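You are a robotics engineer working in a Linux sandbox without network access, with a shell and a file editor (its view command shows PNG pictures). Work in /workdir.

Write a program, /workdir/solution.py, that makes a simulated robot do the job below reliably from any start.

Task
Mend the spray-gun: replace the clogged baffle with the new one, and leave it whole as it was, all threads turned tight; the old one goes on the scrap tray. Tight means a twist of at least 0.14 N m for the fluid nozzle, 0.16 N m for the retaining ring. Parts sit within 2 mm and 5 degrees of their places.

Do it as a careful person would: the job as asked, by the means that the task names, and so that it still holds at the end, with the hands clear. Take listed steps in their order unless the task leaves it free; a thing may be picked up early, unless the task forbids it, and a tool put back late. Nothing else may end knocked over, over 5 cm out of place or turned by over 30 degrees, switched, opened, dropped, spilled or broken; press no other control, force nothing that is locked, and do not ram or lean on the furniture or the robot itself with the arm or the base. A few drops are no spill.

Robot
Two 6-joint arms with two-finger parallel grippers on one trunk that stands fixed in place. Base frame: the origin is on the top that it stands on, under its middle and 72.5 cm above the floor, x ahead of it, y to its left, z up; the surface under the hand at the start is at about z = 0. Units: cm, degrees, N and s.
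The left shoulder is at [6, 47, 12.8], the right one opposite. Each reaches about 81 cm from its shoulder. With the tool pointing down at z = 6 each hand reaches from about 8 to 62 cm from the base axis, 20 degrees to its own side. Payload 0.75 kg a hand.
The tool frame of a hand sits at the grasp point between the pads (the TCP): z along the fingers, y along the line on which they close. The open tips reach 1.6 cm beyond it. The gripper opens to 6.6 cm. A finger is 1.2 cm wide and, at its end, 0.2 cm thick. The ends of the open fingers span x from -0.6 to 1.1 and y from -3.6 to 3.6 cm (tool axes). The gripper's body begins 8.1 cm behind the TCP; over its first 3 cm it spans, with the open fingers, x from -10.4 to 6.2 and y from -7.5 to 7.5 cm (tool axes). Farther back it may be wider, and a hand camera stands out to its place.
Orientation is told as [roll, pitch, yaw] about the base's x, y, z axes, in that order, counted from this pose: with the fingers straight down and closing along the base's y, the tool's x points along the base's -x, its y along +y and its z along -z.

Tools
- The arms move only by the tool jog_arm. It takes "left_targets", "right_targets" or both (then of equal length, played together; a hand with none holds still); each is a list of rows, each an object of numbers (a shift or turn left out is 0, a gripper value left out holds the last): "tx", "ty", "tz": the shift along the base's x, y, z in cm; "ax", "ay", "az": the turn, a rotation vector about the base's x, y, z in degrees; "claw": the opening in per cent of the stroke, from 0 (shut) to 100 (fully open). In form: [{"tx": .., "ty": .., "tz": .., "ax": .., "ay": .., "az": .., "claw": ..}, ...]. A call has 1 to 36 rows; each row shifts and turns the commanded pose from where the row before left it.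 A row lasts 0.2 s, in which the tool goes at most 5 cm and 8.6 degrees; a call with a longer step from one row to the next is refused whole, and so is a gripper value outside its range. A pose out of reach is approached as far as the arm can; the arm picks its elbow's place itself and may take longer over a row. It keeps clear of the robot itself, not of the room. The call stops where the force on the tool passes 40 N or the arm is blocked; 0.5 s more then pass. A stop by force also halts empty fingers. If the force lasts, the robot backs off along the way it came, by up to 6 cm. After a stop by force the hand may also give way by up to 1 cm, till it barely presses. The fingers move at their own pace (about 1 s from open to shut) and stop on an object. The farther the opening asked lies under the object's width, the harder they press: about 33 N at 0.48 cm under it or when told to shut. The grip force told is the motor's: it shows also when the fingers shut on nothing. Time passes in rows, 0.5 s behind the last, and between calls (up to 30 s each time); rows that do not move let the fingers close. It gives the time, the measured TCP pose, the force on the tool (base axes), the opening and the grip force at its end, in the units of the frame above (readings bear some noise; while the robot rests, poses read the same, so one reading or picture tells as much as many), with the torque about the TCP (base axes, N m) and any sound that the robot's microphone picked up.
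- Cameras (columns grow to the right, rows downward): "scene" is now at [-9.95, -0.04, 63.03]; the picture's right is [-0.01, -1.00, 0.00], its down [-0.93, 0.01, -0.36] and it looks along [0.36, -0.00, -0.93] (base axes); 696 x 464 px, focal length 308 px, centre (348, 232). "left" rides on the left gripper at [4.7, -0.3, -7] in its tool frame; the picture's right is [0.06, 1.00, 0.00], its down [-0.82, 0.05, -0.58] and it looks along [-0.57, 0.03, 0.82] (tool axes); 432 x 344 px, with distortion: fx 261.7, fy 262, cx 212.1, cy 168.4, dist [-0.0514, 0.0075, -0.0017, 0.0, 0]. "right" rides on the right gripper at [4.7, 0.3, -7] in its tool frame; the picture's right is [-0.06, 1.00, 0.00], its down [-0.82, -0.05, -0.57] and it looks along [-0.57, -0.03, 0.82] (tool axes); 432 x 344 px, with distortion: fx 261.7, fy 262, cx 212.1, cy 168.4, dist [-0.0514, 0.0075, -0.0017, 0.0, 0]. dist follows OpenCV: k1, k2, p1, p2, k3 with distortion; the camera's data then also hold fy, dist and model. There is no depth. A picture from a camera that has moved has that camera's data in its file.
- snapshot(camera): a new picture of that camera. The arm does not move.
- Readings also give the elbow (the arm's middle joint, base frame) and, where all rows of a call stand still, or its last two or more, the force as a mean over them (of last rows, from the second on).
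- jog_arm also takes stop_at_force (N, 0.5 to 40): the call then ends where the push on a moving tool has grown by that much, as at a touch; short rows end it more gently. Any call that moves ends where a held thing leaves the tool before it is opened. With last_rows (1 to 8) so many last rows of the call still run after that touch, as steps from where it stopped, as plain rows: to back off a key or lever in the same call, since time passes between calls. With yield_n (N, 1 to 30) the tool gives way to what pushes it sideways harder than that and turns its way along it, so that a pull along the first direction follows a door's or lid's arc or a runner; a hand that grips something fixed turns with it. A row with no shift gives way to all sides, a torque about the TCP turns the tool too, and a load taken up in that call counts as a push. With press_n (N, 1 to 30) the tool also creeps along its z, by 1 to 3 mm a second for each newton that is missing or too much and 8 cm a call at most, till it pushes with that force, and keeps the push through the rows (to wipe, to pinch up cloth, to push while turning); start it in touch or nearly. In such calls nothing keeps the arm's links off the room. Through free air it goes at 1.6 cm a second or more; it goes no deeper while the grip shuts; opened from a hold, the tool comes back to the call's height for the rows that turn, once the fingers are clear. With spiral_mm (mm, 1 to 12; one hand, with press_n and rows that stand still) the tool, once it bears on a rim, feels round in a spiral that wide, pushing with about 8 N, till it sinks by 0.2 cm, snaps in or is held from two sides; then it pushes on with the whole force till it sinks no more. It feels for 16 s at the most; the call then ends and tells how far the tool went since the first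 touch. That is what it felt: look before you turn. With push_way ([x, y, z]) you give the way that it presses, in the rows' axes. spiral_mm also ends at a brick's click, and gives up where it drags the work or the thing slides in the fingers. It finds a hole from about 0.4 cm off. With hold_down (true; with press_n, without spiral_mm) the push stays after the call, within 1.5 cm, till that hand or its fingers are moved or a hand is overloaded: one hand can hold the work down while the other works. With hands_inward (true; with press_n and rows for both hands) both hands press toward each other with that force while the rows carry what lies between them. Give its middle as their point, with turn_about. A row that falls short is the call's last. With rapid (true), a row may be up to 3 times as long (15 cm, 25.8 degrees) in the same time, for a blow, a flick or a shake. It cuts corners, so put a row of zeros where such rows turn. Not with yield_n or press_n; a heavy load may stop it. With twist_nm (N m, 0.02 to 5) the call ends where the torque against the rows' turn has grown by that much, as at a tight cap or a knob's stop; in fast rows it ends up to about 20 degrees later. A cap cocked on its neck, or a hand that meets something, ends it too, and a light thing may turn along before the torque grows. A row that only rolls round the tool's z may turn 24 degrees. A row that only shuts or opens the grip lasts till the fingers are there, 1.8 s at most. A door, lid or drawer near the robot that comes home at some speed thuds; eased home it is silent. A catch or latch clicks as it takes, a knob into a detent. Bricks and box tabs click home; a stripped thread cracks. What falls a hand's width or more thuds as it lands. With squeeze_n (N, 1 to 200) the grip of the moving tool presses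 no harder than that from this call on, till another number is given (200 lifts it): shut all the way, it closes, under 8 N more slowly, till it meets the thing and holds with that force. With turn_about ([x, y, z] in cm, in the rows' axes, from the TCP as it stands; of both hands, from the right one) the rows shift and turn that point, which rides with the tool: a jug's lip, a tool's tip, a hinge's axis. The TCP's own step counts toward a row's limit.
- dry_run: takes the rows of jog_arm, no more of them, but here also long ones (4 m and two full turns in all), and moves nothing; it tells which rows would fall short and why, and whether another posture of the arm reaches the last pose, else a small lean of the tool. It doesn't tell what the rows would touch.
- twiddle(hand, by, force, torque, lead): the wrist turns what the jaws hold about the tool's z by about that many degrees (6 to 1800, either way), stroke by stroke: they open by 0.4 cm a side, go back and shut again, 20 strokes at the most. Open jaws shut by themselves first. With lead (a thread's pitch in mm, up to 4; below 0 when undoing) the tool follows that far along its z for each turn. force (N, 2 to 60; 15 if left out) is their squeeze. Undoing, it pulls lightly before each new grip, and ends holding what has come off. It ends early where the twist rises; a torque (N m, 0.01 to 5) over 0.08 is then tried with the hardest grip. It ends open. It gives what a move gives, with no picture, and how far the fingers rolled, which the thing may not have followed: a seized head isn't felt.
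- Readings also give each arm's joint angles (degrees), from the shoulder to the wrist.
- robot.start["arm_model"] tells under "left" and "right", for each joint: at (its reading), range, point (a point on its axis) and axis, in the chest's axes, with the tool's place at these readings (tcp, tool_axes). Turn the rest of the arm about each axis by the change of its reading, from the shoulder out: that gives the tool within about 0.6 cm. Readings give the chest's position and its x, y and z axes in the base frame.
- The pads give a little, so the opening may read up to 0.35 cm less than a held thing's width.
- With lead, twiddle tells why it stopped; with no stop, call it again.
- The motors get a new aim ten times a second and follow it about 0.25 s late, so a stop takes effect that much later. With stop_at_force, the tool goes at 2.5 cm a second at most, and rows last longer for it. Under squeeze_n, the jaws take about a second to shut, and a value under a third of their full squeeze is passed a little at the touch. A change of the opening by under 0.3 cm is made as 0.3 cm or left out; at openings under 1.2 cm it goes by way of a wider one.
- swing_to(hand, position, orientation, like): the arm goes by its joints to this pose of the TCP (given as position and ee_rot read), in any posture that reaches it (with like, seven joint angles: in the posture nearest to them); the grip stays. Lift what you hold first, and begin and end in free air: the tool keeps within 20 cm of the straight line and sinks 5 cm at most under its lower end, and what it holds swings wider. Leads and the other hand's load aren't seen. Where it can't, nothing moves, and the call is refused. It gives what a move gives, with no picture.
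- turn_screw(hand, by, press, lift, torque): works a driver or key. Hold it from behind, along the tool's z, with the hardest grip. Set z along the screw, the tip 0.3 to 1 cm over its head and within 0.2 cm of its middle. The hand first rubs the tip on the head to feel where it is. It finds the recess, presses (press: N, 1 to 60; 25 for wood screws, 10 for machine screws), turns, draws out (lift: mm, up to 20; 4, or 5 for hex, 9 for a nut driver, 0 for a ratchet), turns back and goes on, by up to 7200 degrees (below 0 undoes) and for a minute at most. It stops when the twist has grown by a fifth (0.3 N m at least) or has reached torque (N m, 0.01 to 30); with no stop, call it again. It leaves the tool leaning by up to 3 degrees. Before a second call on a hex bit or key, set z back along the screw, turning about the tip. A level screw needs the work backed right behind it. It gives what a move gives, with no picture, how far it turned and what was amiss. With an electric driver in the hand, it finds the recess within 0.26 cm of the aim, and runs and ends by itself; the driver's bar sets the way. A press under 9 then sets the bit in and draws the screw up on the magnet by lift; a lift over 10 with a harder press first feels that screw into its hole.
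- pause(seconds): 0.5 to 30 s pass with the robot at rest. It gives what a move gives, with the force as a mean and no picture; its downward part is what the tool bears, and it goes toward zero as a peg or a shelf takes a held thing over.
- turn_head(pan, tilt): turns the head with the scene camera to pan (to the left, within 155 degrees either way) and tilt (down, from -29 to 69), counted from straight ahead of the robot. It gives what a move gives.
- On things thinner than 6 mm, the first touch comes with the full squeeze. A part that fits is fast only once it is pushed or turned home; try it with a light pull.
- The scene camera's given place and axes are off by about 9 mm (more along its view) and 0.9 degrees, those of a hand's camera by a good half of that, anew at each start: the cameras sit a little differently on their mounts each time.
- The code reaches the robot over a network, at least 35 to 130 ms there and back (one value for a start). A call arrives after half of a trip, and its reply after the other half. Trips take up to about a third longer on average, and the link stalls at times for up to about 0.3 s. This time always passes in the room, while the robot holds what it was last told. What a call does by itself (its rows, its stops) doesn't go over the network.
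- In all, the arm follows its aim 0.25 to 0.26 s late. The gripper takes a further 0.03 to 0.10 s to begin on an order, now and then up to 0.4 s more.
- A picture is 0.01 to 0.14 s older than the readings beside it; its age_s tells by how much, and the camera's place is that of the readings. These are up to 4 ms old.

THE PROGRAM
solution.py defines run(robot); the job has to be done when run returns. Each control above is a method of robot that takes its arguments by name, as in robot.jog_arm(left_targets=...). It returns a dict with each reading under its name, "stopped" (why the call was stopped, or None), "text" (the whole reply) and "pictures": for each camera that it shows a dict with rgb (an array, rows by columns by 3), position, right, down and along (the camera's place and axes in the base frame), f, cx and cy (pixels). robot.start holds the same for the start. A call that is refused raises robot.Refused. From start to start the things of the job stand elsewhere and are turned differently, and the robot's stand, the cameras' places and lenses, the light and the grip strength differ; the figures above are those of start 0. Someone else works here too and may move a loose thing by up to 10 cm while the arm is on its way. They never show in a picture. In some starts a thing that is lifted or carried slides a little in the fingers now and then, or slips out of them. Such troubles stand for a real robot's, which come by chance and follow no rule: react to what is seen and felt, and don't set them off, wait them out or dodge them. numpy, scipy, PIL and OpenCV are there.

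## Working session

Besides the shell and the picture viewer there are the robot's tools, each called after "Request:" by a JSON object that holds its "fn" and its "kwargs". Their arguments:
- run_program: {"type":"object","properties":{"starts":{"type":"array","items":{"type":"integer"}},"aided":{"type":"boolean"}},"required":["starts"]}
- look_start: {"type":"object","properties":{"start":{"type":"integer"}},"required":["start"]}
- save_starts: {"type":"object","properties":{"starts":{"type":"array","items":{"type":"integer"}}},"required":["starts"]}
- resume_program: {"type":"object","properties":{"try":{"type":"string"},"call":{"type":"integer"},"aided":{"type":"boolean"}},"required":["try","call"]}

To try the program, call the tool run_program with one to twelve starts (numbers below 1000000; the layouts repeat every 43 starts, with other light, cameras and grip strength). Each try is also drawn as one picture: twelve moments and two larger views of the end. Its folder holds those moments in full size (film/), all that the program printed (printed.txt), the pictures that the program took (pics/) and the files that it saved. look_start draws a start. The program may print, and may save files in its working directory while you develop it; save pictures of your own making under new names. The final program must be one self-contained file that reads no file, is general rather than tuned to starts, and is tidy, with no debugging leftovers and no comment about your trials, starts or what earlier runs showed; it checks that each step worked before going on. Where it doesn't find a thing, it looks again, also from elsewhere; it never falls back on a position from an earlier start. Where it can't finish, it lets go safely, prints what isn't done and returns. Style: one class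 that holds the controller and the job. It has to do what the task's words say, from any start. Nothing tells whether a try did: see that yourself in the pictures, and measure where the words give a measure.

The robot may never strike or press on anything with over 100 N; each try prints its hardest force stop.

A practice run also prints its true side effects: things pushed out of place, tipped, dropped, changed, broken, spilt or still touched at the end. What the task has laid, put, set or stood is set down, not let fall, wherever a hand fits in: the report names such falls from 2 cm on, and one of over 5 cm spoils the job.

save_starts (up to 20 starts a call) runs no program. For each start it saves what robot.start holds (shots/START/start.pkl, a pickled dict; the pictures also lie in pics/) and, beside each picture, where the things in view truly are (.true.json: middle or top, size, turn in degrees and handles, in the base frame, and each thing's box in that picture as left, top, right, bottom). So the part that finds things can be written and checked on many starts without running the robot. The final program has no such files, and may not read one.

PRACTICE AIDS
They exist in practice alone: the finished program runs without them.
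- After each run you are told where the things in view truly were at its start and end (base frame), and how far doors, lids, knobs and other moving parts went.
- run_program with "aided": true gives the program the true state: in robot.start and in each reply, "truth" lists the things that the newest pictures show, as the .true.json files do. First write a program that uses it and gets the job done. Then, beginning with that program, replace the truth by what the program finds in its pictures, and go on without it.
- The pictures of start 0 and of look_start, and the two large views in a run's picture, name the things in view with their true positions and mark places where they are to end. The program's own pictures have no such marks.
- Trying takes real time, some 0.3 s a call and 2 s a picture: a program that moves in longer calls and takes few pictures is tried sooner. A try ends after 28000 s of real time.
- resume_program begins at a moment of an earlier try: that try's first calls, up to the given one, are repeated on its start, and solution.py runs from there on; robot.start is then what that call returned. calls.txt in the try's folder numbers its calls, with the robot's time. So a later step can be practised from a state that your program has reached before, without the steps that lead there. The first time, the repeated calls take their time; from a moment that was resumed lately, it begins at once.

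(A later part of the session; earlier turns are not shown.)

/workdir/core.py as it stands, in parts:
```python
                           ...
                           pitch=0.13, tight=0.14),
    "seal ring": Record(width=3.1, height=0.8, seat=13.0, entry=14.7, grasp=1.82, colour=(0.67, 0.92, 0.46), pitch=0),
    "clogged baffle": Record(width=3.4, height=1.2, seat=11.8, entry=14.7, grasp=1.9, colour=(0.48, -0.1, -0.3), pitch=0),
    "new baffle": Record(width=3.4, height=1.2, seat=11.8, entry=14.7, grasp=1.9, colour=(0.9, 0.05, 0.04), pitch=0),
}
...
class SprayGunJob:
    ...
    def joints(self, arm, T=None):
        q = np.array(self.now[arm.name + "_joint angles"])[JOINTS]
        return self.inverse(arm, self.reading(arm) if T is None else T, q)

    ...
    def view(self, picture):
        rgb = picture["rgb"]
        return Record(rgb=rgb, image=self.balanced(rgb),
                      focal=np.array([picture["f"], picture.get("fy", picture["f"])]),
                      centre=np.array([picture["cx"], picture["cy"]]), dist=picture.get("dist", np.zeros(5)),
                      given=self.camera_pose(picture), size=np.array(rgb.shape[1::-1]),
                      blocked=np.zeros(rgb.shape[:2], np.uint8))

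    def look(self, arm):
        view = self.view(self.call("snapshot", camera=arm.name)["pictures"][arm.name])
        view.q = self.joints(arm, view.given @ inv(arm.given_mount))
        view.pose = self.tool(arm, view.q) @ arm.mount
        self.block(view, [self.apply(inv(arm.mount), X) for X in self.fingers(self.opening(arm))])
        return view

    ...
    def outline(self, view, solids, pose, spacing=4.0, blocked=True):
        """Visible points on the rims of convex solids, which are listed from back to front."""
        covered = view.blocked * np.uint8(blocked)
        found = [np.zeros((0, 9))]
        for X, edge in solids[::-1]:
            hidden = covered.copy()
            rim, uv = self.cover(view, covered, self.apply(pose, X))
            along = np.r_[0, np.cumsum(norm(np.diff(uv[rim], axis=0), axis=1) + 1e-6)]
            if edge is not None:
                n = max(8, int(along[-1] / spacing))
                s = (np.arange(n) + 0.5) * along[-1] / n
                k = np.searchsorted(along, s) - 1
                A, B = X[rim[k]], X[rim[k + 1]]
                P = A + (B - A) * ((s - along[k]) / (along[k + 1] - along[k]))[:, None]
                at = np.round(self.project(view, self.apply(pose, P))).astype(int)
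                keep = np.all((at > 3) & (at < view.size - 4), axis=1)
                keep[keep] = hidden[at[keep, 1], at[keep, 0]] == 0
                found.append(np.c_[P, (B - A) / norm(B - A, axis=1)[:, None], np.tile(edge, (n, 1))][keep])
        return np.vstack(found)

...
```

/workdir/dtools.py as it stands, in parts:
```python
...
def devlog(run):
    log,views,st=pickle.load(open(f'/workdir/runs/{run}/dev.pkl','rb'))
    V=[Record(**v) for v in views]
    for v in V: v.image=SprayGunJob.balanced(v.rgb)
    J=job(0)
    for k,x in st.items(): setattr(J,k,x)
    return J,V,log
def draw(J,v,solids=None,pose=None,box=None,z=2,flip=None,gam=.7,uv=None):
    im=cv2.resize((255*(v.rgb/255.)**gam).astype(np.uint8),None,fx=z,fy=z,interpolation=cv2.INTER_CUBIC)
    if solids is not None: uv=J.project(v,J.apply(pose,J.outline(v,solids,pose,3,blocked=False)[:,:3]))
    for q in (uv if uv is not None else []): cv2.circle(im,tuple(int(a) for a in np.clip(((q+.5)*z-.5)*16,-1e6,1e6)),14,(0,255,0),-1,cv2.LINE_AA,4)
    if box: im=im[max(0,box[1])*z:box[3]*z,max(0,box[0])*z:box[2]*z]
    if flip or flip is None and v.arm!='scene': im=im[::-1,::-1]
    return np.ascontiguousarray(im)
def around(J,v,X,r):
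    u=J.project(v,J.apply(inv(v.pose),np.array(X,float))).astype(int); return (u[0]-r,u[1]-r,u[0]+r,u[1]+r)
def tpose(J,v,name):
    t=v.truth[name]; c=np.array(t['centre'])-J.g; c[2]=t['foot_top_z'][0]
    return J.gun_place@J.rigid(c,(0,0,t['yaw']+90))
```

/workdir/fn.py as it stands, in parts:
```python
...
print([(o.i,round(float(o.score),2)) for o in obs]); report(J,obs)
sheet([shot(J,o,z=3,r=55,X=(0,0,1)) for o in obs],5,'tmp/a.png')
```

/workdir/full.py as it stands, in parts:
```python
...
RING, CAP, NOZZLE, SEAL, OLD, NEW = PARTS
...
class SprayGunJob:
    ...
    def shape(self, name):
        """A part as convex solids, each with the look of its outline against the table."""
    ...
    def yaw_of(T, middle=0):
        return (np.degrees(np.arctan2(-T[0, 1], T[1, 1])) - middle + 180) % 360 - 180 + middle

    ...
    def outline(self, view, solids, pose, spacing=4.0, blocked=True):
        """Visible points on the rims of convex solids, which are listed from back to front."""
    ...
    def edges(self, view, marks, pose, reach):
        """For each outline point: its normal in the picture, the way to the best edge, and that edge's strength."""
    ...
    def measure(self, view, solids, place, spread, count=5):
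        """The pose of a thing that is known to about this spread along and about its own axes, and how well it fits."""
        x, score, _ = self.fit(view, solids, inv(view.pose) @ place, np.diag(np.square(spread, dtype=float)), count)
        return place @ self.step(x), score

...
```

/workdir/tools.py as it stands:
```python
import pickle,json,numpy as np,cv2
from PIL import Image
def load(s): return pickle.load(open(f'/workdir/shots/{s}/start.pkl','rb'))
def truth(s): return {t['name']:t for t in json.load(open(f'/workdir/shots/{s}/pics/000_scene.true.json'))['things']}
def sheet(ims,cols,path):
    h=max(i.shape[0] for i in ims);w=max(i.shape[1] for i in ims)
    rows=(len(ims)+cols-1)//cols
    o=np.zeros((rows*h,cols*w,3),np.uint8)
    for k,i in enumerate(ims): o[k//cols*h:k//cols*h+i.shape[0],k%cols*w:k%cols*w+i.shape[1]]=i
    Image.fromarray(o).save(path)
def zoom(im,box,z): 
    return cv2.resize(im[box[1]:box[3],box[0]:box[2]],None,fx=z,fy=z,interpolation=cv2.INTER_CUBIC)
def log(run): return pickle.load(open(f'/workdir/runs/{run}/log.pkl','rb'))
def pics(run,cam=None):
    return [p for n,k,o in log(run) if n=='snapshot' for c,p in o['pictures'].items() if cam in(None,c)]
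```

```bash
cd /workdir; grep -h "locate" runs/014_start13/log.txt | head -20 | cut -c1-200; cat > t10.py <<'E'
from dtools import *
J,V,log=devlog('014_start13'); v=V[1]
J.fitted=v.fitted
P=tpose(J,v,NEW)
place,score=J.measure(v,J.shape(NEW),P,(0.5,0.5,0.25,0.6,0.6,12),4); print(score,place[:3,3],P[:3,3],J.yaw_of(place),J.yaw_of(P))
b=around(J,v,P[:3,3],22)
ims=[draw(J,v,None,None,b,12,gam=1),draw(J,v,J.shape(NEW),inv(v.pose)@place,b,12,gam=1)]
m=J.outline(v,J.shape(NEW),inv(v.pose)@place,3); print(len(m))
X,n,o,s=J.edges(v,m,inv(v.pose)@place,2); print(np.c_[m[:,:3],m[:,6:],o,s])
sheet(ims,2,'tmp/a.png')
E
python3 t10.py
```

```text
   5    7.8      locate 1 scene new baffle [0.37, 0.31, 0.27] None true [ 1.1 12.9] 0.00 yaw 180.0 tilt 0
  67  134.4      locate 12 scene new baffle [0.39, 0.3, 0.27] None true [ 1.1 12.9] 0.00 yaw 180.0 tilt 0
  80  157.8      locate 15 left retaining ring [0.75, 0.19] [-10.    11.98   0.04] true [-10.4  11.9] 0.00 yaw 106.0 tilt 0
  91  171.2      locate 19 scene retaining ring [0.76] [-10.33  11.94   0.01] true [-10.4  11.9] 0.00 yaw 106.0 tilt 0
  91  171.2      locate 19 scene new baffle [0.38, 0.31, 0.28] None true [ 1.1 12.9] 0.00 yaw 180.0 tilt 0
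 106  191.9      locate 22 left air cap [0.58, 0.53, 0.52] [ 7.84 14.29  0.02] true [ 7.4 14.6] 0.00 yaw -81.0 tilt 0
 152  287.4      locate 26 scene retaining ring [0.76] [-10.35  11.94  -0.  ] true [-10.4  11.9] 0.00 yaw 106.0 tilt 0
 152  287.4      locate 26 scene air cap [0.71, 0.69, 0.64] [ 7.17 14.29  0.04] true [ 7.4 14.6] 0.00 yaw -81.0 tilt 0
 152  287.4      locate 26 scene new baffle [0.37, 0.34, 0.32] None true [ 1.1 12.9] 0.00 yaw 180.0 tilt 0
 166  310.4      locate 29 left fluid nozzle [0.72] [-14.09   5.08  -0.07] true [-14.3   4.9] 0.00 yaw 113.0 tilt 0
 178  325.4      locate 33 scene retaining ring [0.79] [-10.34  11.92  -0.  ] true [-10.4  11.9] 0.00 yaw 106.0 tilt 0
 178  325.4      locate 33 scene air cap [0.72, 0.69, 0.64] [ 7.17 14.28  0.04] true [ 7.4 14.6] 0.00 yaw -81.0 tilt 0
 178  325.4      locate 33 scene fluid nozzle [0.37] None true [-14.3   4.9] 0.00 yaw 113.0 tilt 0
 178  325.4      locate 33 scene new baffle [0.36, 0.36, 0.31] None true [ 1.1 12.9] 0.00 yaw 180.0 tilt 0
 193  345.4      locate 36 left seal ring [0.78] [ 0.06 18.95 -0.13] true [-0.4 19.1] 0.00 yaw -72.0 tilt 0
 214  371.8      locate 43 scene retaining ring [0.77] [-10.33  11.94   0.01] true [-10.4  11.9] 0.00 yaw 106.0 tilt 0
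 214  371.8      locate 43 scene air cap [0.69, 0.68, 0.64] [ 7.13 14.28  0.03] true [ 7.4 14.6] 0.00 yaw -81.0 tilt 0
 214  371.8      locate 43 scene fluid nozzle [0.44] [-14.91   4.71   0.  ] true [-14.3   4.9] 0.00 yaw 113.0 tilt 0
 214  371.8      locate 43 scene seal ring [0.79] [-0.4  19.13  0.01] true [-0.4 19.1] 0.00 yaw -72.0 tilt 0
 214  371.8      locate 43 scene new baffle [0.4, 0.35, 0.32] None true [ 1.1 12.9] 0.00 yaw 180.0 tilt 0
0.3264675393301023 [ 1.5  12.1  -0.01] [ 1.17 12.89  0.  ] -88.7699747528208 -90.32627872614121
58
[[ 0.94 -0.97  1.2   1.    0.    0.   -2.25 -0.  ]
 [ 0.84 -1.01  1.2   1.    0.    0.   -0.8   0.01]
 [ 0.73 -0.95  1.2   1.    0.    0.   -0.43  0.06]
 [ 0.69 -0.83  1.2   1.    0.    0.   -0.28  0.12]
 [ 0.75 -0.73  1.2   1.    0.    0.   -0.39  0.09]
 [ 0.86 -0.69  1.2   1.    0.    0.    0.88  0.  ]
 [ 0.97 -0.75  1.2   1.    0.    0.   -2.25 -0.  ]
 [ 1.   -0.87  1.2   1.    0.    0.    2.17  0.01]
 [ 0.1  -1.32  1.2   1.    0.    0.   -2.25  0.  ]
 [-0.01 -1.36  1.2   1.    0.    0.   -2.25 -0.  ]
 [-0.12 -1.3   1.2   1.    0.    0.    0.4   0.03]
 [-0.16 -1.18  1.2   1.    0.    0.    0.29  0.04]
 [-0.1  -1.08  1.2   1.    0.    0.    0.    0.03]
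 [ 0.16 -1.22  1.2   1.    0.    0.   -0.13  0.01]
 [-0.86 -1.01  1.2   1.    0.    0.   -0.62  0.2 ]
 [-0.97 -0.95  1.2   1.    0.    0.   -0.59  0.14]
 [-1.   -0.83  1.2   1.    0.    0.    1.56  0.1 ]
 [-0.95 -0.73  1.2   1.    0.    0.   -2.25 -0.  ]
 [-0.84 -0.69  1.2   1.    0.    0.   -2.25  0.  ]
 [-0.73 -0.75  1.2   1.    0.    0.    2.08  0.14]
 [-0.69 -0.87  1.2   1.    0.    0.    0.28  0.12]
 [-1.21 -0.16  1.2   1.    0.    0.    1.94  0.15]
 [-1.32 -0.1   1.2   1.    0.    0.    1.18  0.09]
 [-1.36  0.02  1.2   1.    0.    0.   -0.41  0.13]
 [-1.3   0.12  1.2   1.    0.    0.   -0.73  0.14]
 [-1.19  0.16  1.2   1.    0.    0.   -0.5   0.1 ]
 [-1.08  0.1   1.2   1.    0.    0.    0.44  0.1 ]
 [-1.04 -0.02  1.2   1.    0.    0.   -2.25 -0.  ]
 [-0.75  0.73  1.2   1.    0.    0.    0.04  0.04]
 [-0.86  0.69  1.2   1.    0.    0.   -0.68  0.03]
 [-1.    0.87  1.2   1.    0.    0.    0.02  0.02]
 [-0.95  0.97  1.2   1.    0.    0.   -2.25 -0.  ]
 [-0.84  1.01  1.2   1.    0.    0.   -2.25  0.  ]
 [-0.73  0.95  1.2   1.    0.    0.    0.06  0.  ]
 [-0.69  0.83  1.2   1.    0.    0.    0.27  0.05]
 [ 0.1   1.08  1.2   1.    0.    0.   -0.93  0.05]
 [-0.01  1.04  1.2   1.    0.    0.   -0.17  0.14]
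 [-0.12  1.1   1.2   1.    0.    0.   -0.33  0.12]
 [-0.16  1.22  1.2   1.    0.    0.   -2.25  0.05]
 [-0.1   1.32  1.2   1.    0.    0.   -1.94  0.  ]
 [ 0.01  1.36  1.2   1.    0.    0.    2.24  0.02]
 [ 0.12  1.3   1.2   1.    0.    0.    1.91  0.02]
 [ 0.16  1.18  1.2   1.    0.    0.   -1.2   0.  ]
 [ 0.94  0.73  1.2   1.    0.    0.    2.19  0.01]
 [ 0.84  0.69  1.2   1.    0.    0.    1.3   0.07]
 [ 0.73  0.75  1.2   1.    0.    0.    0.94  0.15]
 [ 0.69  0.87  1.2   1.    0.    0.    1.02  0.05]
 [ 0.75  0.97  1.2   1.    0.    0.    0.81  0.01]
 [ 0.86  1.01  1.2   1.    0.    0.    0.94  0.02]
 [ 0.97  0.95  1.2   1.    0.    0.    0.24  0.03]
 [ 1.    0.83  1.2   1.    0.    0.    1.07  0.02]
 [ 1.3  -0.12  1.2   1.    0.    0.   -1.75 -0.  ]
 [ 1.21  0.16  1.2   1.    0.    0.    2.04  0.01]
 [ 1.32  0.1   1.2   1.    0.    0.    0.65  0.02]
 [ 1.36 -0.02  1.2   1.    0.    0.    0.5   0.02]
 [-0.14  0.5   1.2   1.    0.    0.    0.18  0.02]
 [ 0.24  0.46  1.2   1.    0.    0.   -2.25 -0.  ]
 [-1.59 -0.63  1.2  -1.    0.    0.    0.69  0.01]]
```

View /workdir/tmp/a.png

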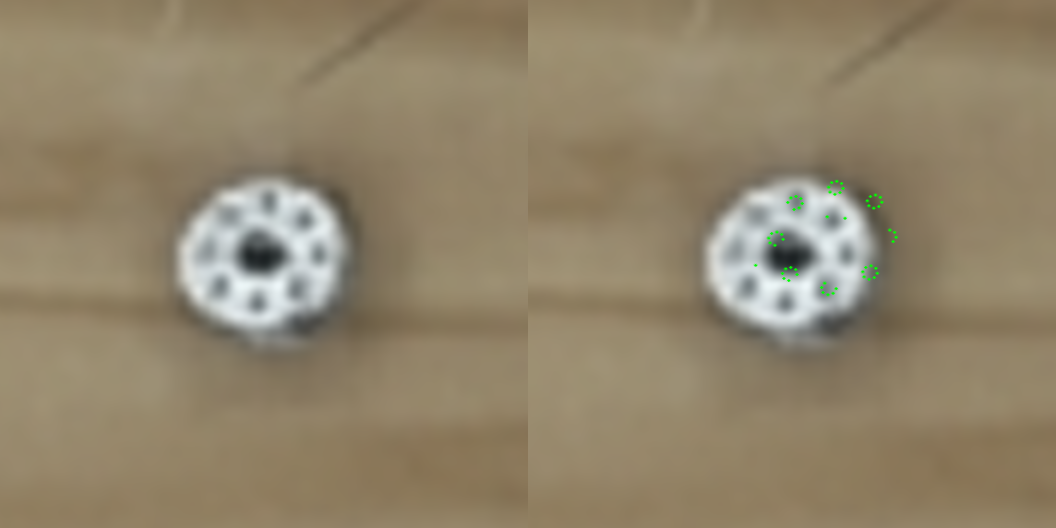

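```bash
cd /workdir; cp core.py core_v4.py; cp job.py job_v2.py; python3 - <<'E'
s=open('core.py').read()
s=s.replace("""        view.q = self.joints(arm, view.given @ inv(arm.given_mount))
""","""        view.q = self.joints(arm)
""")
s=s.replace("""            if edge is not None:
                n = max(8""","""            if along[-1] < 10:
                covered = hidden
            elif edge is not None:
                n = max(8""")
s=s.replace('''"seal ring": Record(width=3.1, height=0.8, seat=13.0, entry=14.7, grasp=1.82''','''"seal ring": Record(width=3.1, height=0.8, seat=13.0, entry=14.7, grasp=1.9''')
s=s.replace("entry=14.7, grasp=1.9, colour=(0.48","entry=14.7, grasp=2.0, colour=(0.48").replace("entry=14.7, grasp=1.9, colour=(0.9,","entry=14.7, grasp=2.0, colour=(0.9,")
open('core.py','w').write(s)
E
python3 t10.py | head -2; sed -n 1,40p runs/014_start6/log.txt | cut -c1-220
```

```text
0.9353899164201015 [ 1.1  12.97  0.  ] [ 1.17 12.89  0.  ] -89.58991015700816 -90.32627872614121
23
layout 6 fast [27.  4.  0.]
   0    0.0  > begin
   4    7.2    find_gun True [0.83, 0.44]
   4    7.2    > survey
   5    7.2      find_tray True [0.9, 0.42]
   5    7.2      locate 1 scene new baffle [0.91, 0.9] [-0.51 15.59  0.06] true [-0.2 15.7] 0.00 yaw 67.0 tilt 0
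   6    7.2    calibrate_mount  -> True p [-0.71 39.88 32.57] zax [-0.1 -0.2] yaw 0.0 F [3.1, -1.5, 2.6] Tz -0.01 gap 6.59 0.0
   7    7.2    calibrate_mount  -> True p [ -0.88 -48.28  32.96] zax [-0.   0.5] yaw 0.1 F [3.5, 1.2, 3.2] Tz -0.05 gap 6.59 0.1
   7    7.2    > calibrate [((0, 9, 27), -90, 0), ((0, 4, 22.5), -90, 0), ((-4, 0, 23), 0, 0), ((0, -3, 21.5), 80, 0), ((0, 2, 20.5), -90, 0)]
   8   13.3      travel [ 0.  9. 27.] -> None p [ 0.04  9.21 26.02] zax [-0.91  1.6 ] yaw -89.8 F [-3.7, 7.8, -4.8] Tz 0.03 gap 6.59 0.1
   9   13.3      sight 4 True [0.68] change [-1.44 -0.16  0.3   1.76 -2.24 -0.28] at [-1.4   9.05 26.32]
  10   15.7      travel [ 0.   4.  22.5] -> None p [-0.2   3.9  22.09] zax [-0.19  0.24] yaw -90.1 F [-3.7, 7.8, -4.0] Tz -0.01 gap 6.59 0.0
  11   15.7      sight 5 True [0.7] change [-0.03 -0.   -0.17  0.01  0.   -0.07] at [-0.24  3.9  21.92]
  12   20.1      travel [-4.  0. 23.] -> None p [-3.96  0.1  22.82] zax [0.26 0.49] yaw 0.0 F [-2.0, 6.1, -3.5] Tz -0.05 gap 6.59 0.1
  13   20.1      sight 6 True [0.6] change [ 0.18  0.05  0.07 -0.29  0.19  0.01] at [-3.78  0.15 22.89]
  14   24.2      travel [ 0.  -3.  21.5] -> None p [-0.1  -3.04 21.46] zax [-0.07  0.07] yaw 79.6 F [-5.6, 11.6, -4.8] Tz -0.06 gap 6.59 0.0
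  15   24.2      sight 7 True [0.61] change [-0.03  0.3  -0.13 -0.35 -0.19  0.07] at [-0.13 -2.74 21.34]
  16   30.8      travel [ 0.   2.  20.5] -> None p [ 0.33  1.82 20.36] zax [ 0.05 -0.14] yaw -90.0 F [3.7, -9.2, 2.9] Tz 0.03 gap 6.59 0.1
  17   30.8      sight 8 True [0.7] change [-0.11 -0.27  0.02  0.43 -0.03 -0.07] at [ 0.22  1.55 20.38]
  17   30.8  > take_off retaining ring
  18   32.8    travel [-0.04 -0.22 20.  ] 6.25 -> None p [-0.38  0.12 20.13] zax [-0.47  0.01] yaw -100.0 F [-3.7, 7.5, -3.9] Tz 0.01 gap 6.3 0.1
  19   32.8    sight 9 True [0.68] change [-0.02 -0.02 -0.06  0.13  0.01 -0.03] at [-0.4   0.1  20.07]
  21   35.0    sight 10 True [0.6] change [-0.08  0.09  0.04 -0.12 -0.   -0.05] at [-0.05 -0.41 15.93]
  22   37.4    sink_to [-0.04 -0.22 13.45] -> None p [-0.04 -0.2  13.35] zax [-0.1  -0.05] yaw -100.0 F [1.6, -2.7, 2.9] Tz 0.02 gap 6.3 0.0
  22   37.4    trim True 0 [-0.    0.02  0.05 -0.05  0.1   0.04]
  23   39.0    close_on retaining ring [ 0.   0.  10.8] -> None p [-0.18 -0.19 13.22] zax [-0.18  0.05] yaw -100.0 F [-1.9, 0.8, 4.7] Tz 0.02 gap 4.58 33.2
  24   44.4    turn 10.8 -100 80 -> None p [-0.19 -0.08 13.32] zax [-0.15 -0.23] yaw 79.4 F [0.0, -5.0, 6.0] Tz -0.04 gap 4.58 33.1
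  26   46.2    let_go  -> None p [-0.14 -0.13 13.32] zax [ 0.06 -0.27] yaw 79.6 F [0.2, -0.9, 0.5] Tz 0.01 gap 6.18 0.0
  28   52.1    trim True 1 [-0.02  0.02 -0.11  0.46  0.22  0.16]
  29   53.8    close_on retaining ring [ 0.   0.  10.9] -> None p [-0.21 -0.3  13.4 ] zax [-0.25  0.28] yaw -100.3 F [-1.4, 1.6, -1.0] Tz 0.0 gap 4.54 32.5
  30   59.2    turn 10.9 -100 80 -> None p [-0.18  0.04 13.47] zax [0.2  0.02] yaw 79.4 F [1.6, -3.8, 5.5] Tz -0.02 gap 4.54 33.3
  32   61.0    let_go  -> None p [-0.14 -0.11 13.5 ] zax [ 0.57 -0.25] yaw 79.4 F [1.5, -4.7, 1.2] Tz 0.0 gap 6.14 0.1
  34   66.9    trim True 1 [-0.09  0.02 -0.01  0.3   0.35 -0.23]
  35   68.4    close_on retaining ring [ 0.  0. 11.] -> None p [-0.2  -0.23 13.53] zax [-0.45  0.31] yaw -100.2 F [-0.1, 0.1, -0.6] Tz -0.02 gap 4.54 33.1
  36   73.8    turn 11.0 -100 80 -> None p [-0.18 -0.02 13.59] zax [ 0.34 -0.41] yaw 79.5 F [0.9, -2.4, 6.1] Tz -0.08 gap 4.54 33.4
  38   75.5    let_go  -> None p [-0.2  -0.26 13.61] zax [ 1.   -0.83] yaw 79.6 F [2.1, -4.1, 1.1] Tz 0.03 gap 6.14 0.0
  40   81.5    trim True 1 [-0.02 -0.   -0.05  0.01 -0.21 -0.34]
  41   83.0    close_on retaining ring [ 0.   0.  11.1] -> None p [-0.22 -0.29 13.57] zax [0.11 0.02] yaw -100.4 F [-1.8, 0.6, -0.1] Tz 0.02 gap 4.54 32.9
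  42   88.4    turn 11.1 -100 80 -> None p [-0.18  0.02 13.65] zax [ 0.15 -0.27] yaw 79.2 F [0.5, -2.1, 6.5] Tz -0.05 gap 4.54 32.8
  44   90.2    let_go  -> None p [-0.06 -0.21 13.65] zax [ 0.86 -0.9 ] yaw 79.3 F [1.5, -4.0, 1.3] Tz 0.02 gap 6.14 0.1
```

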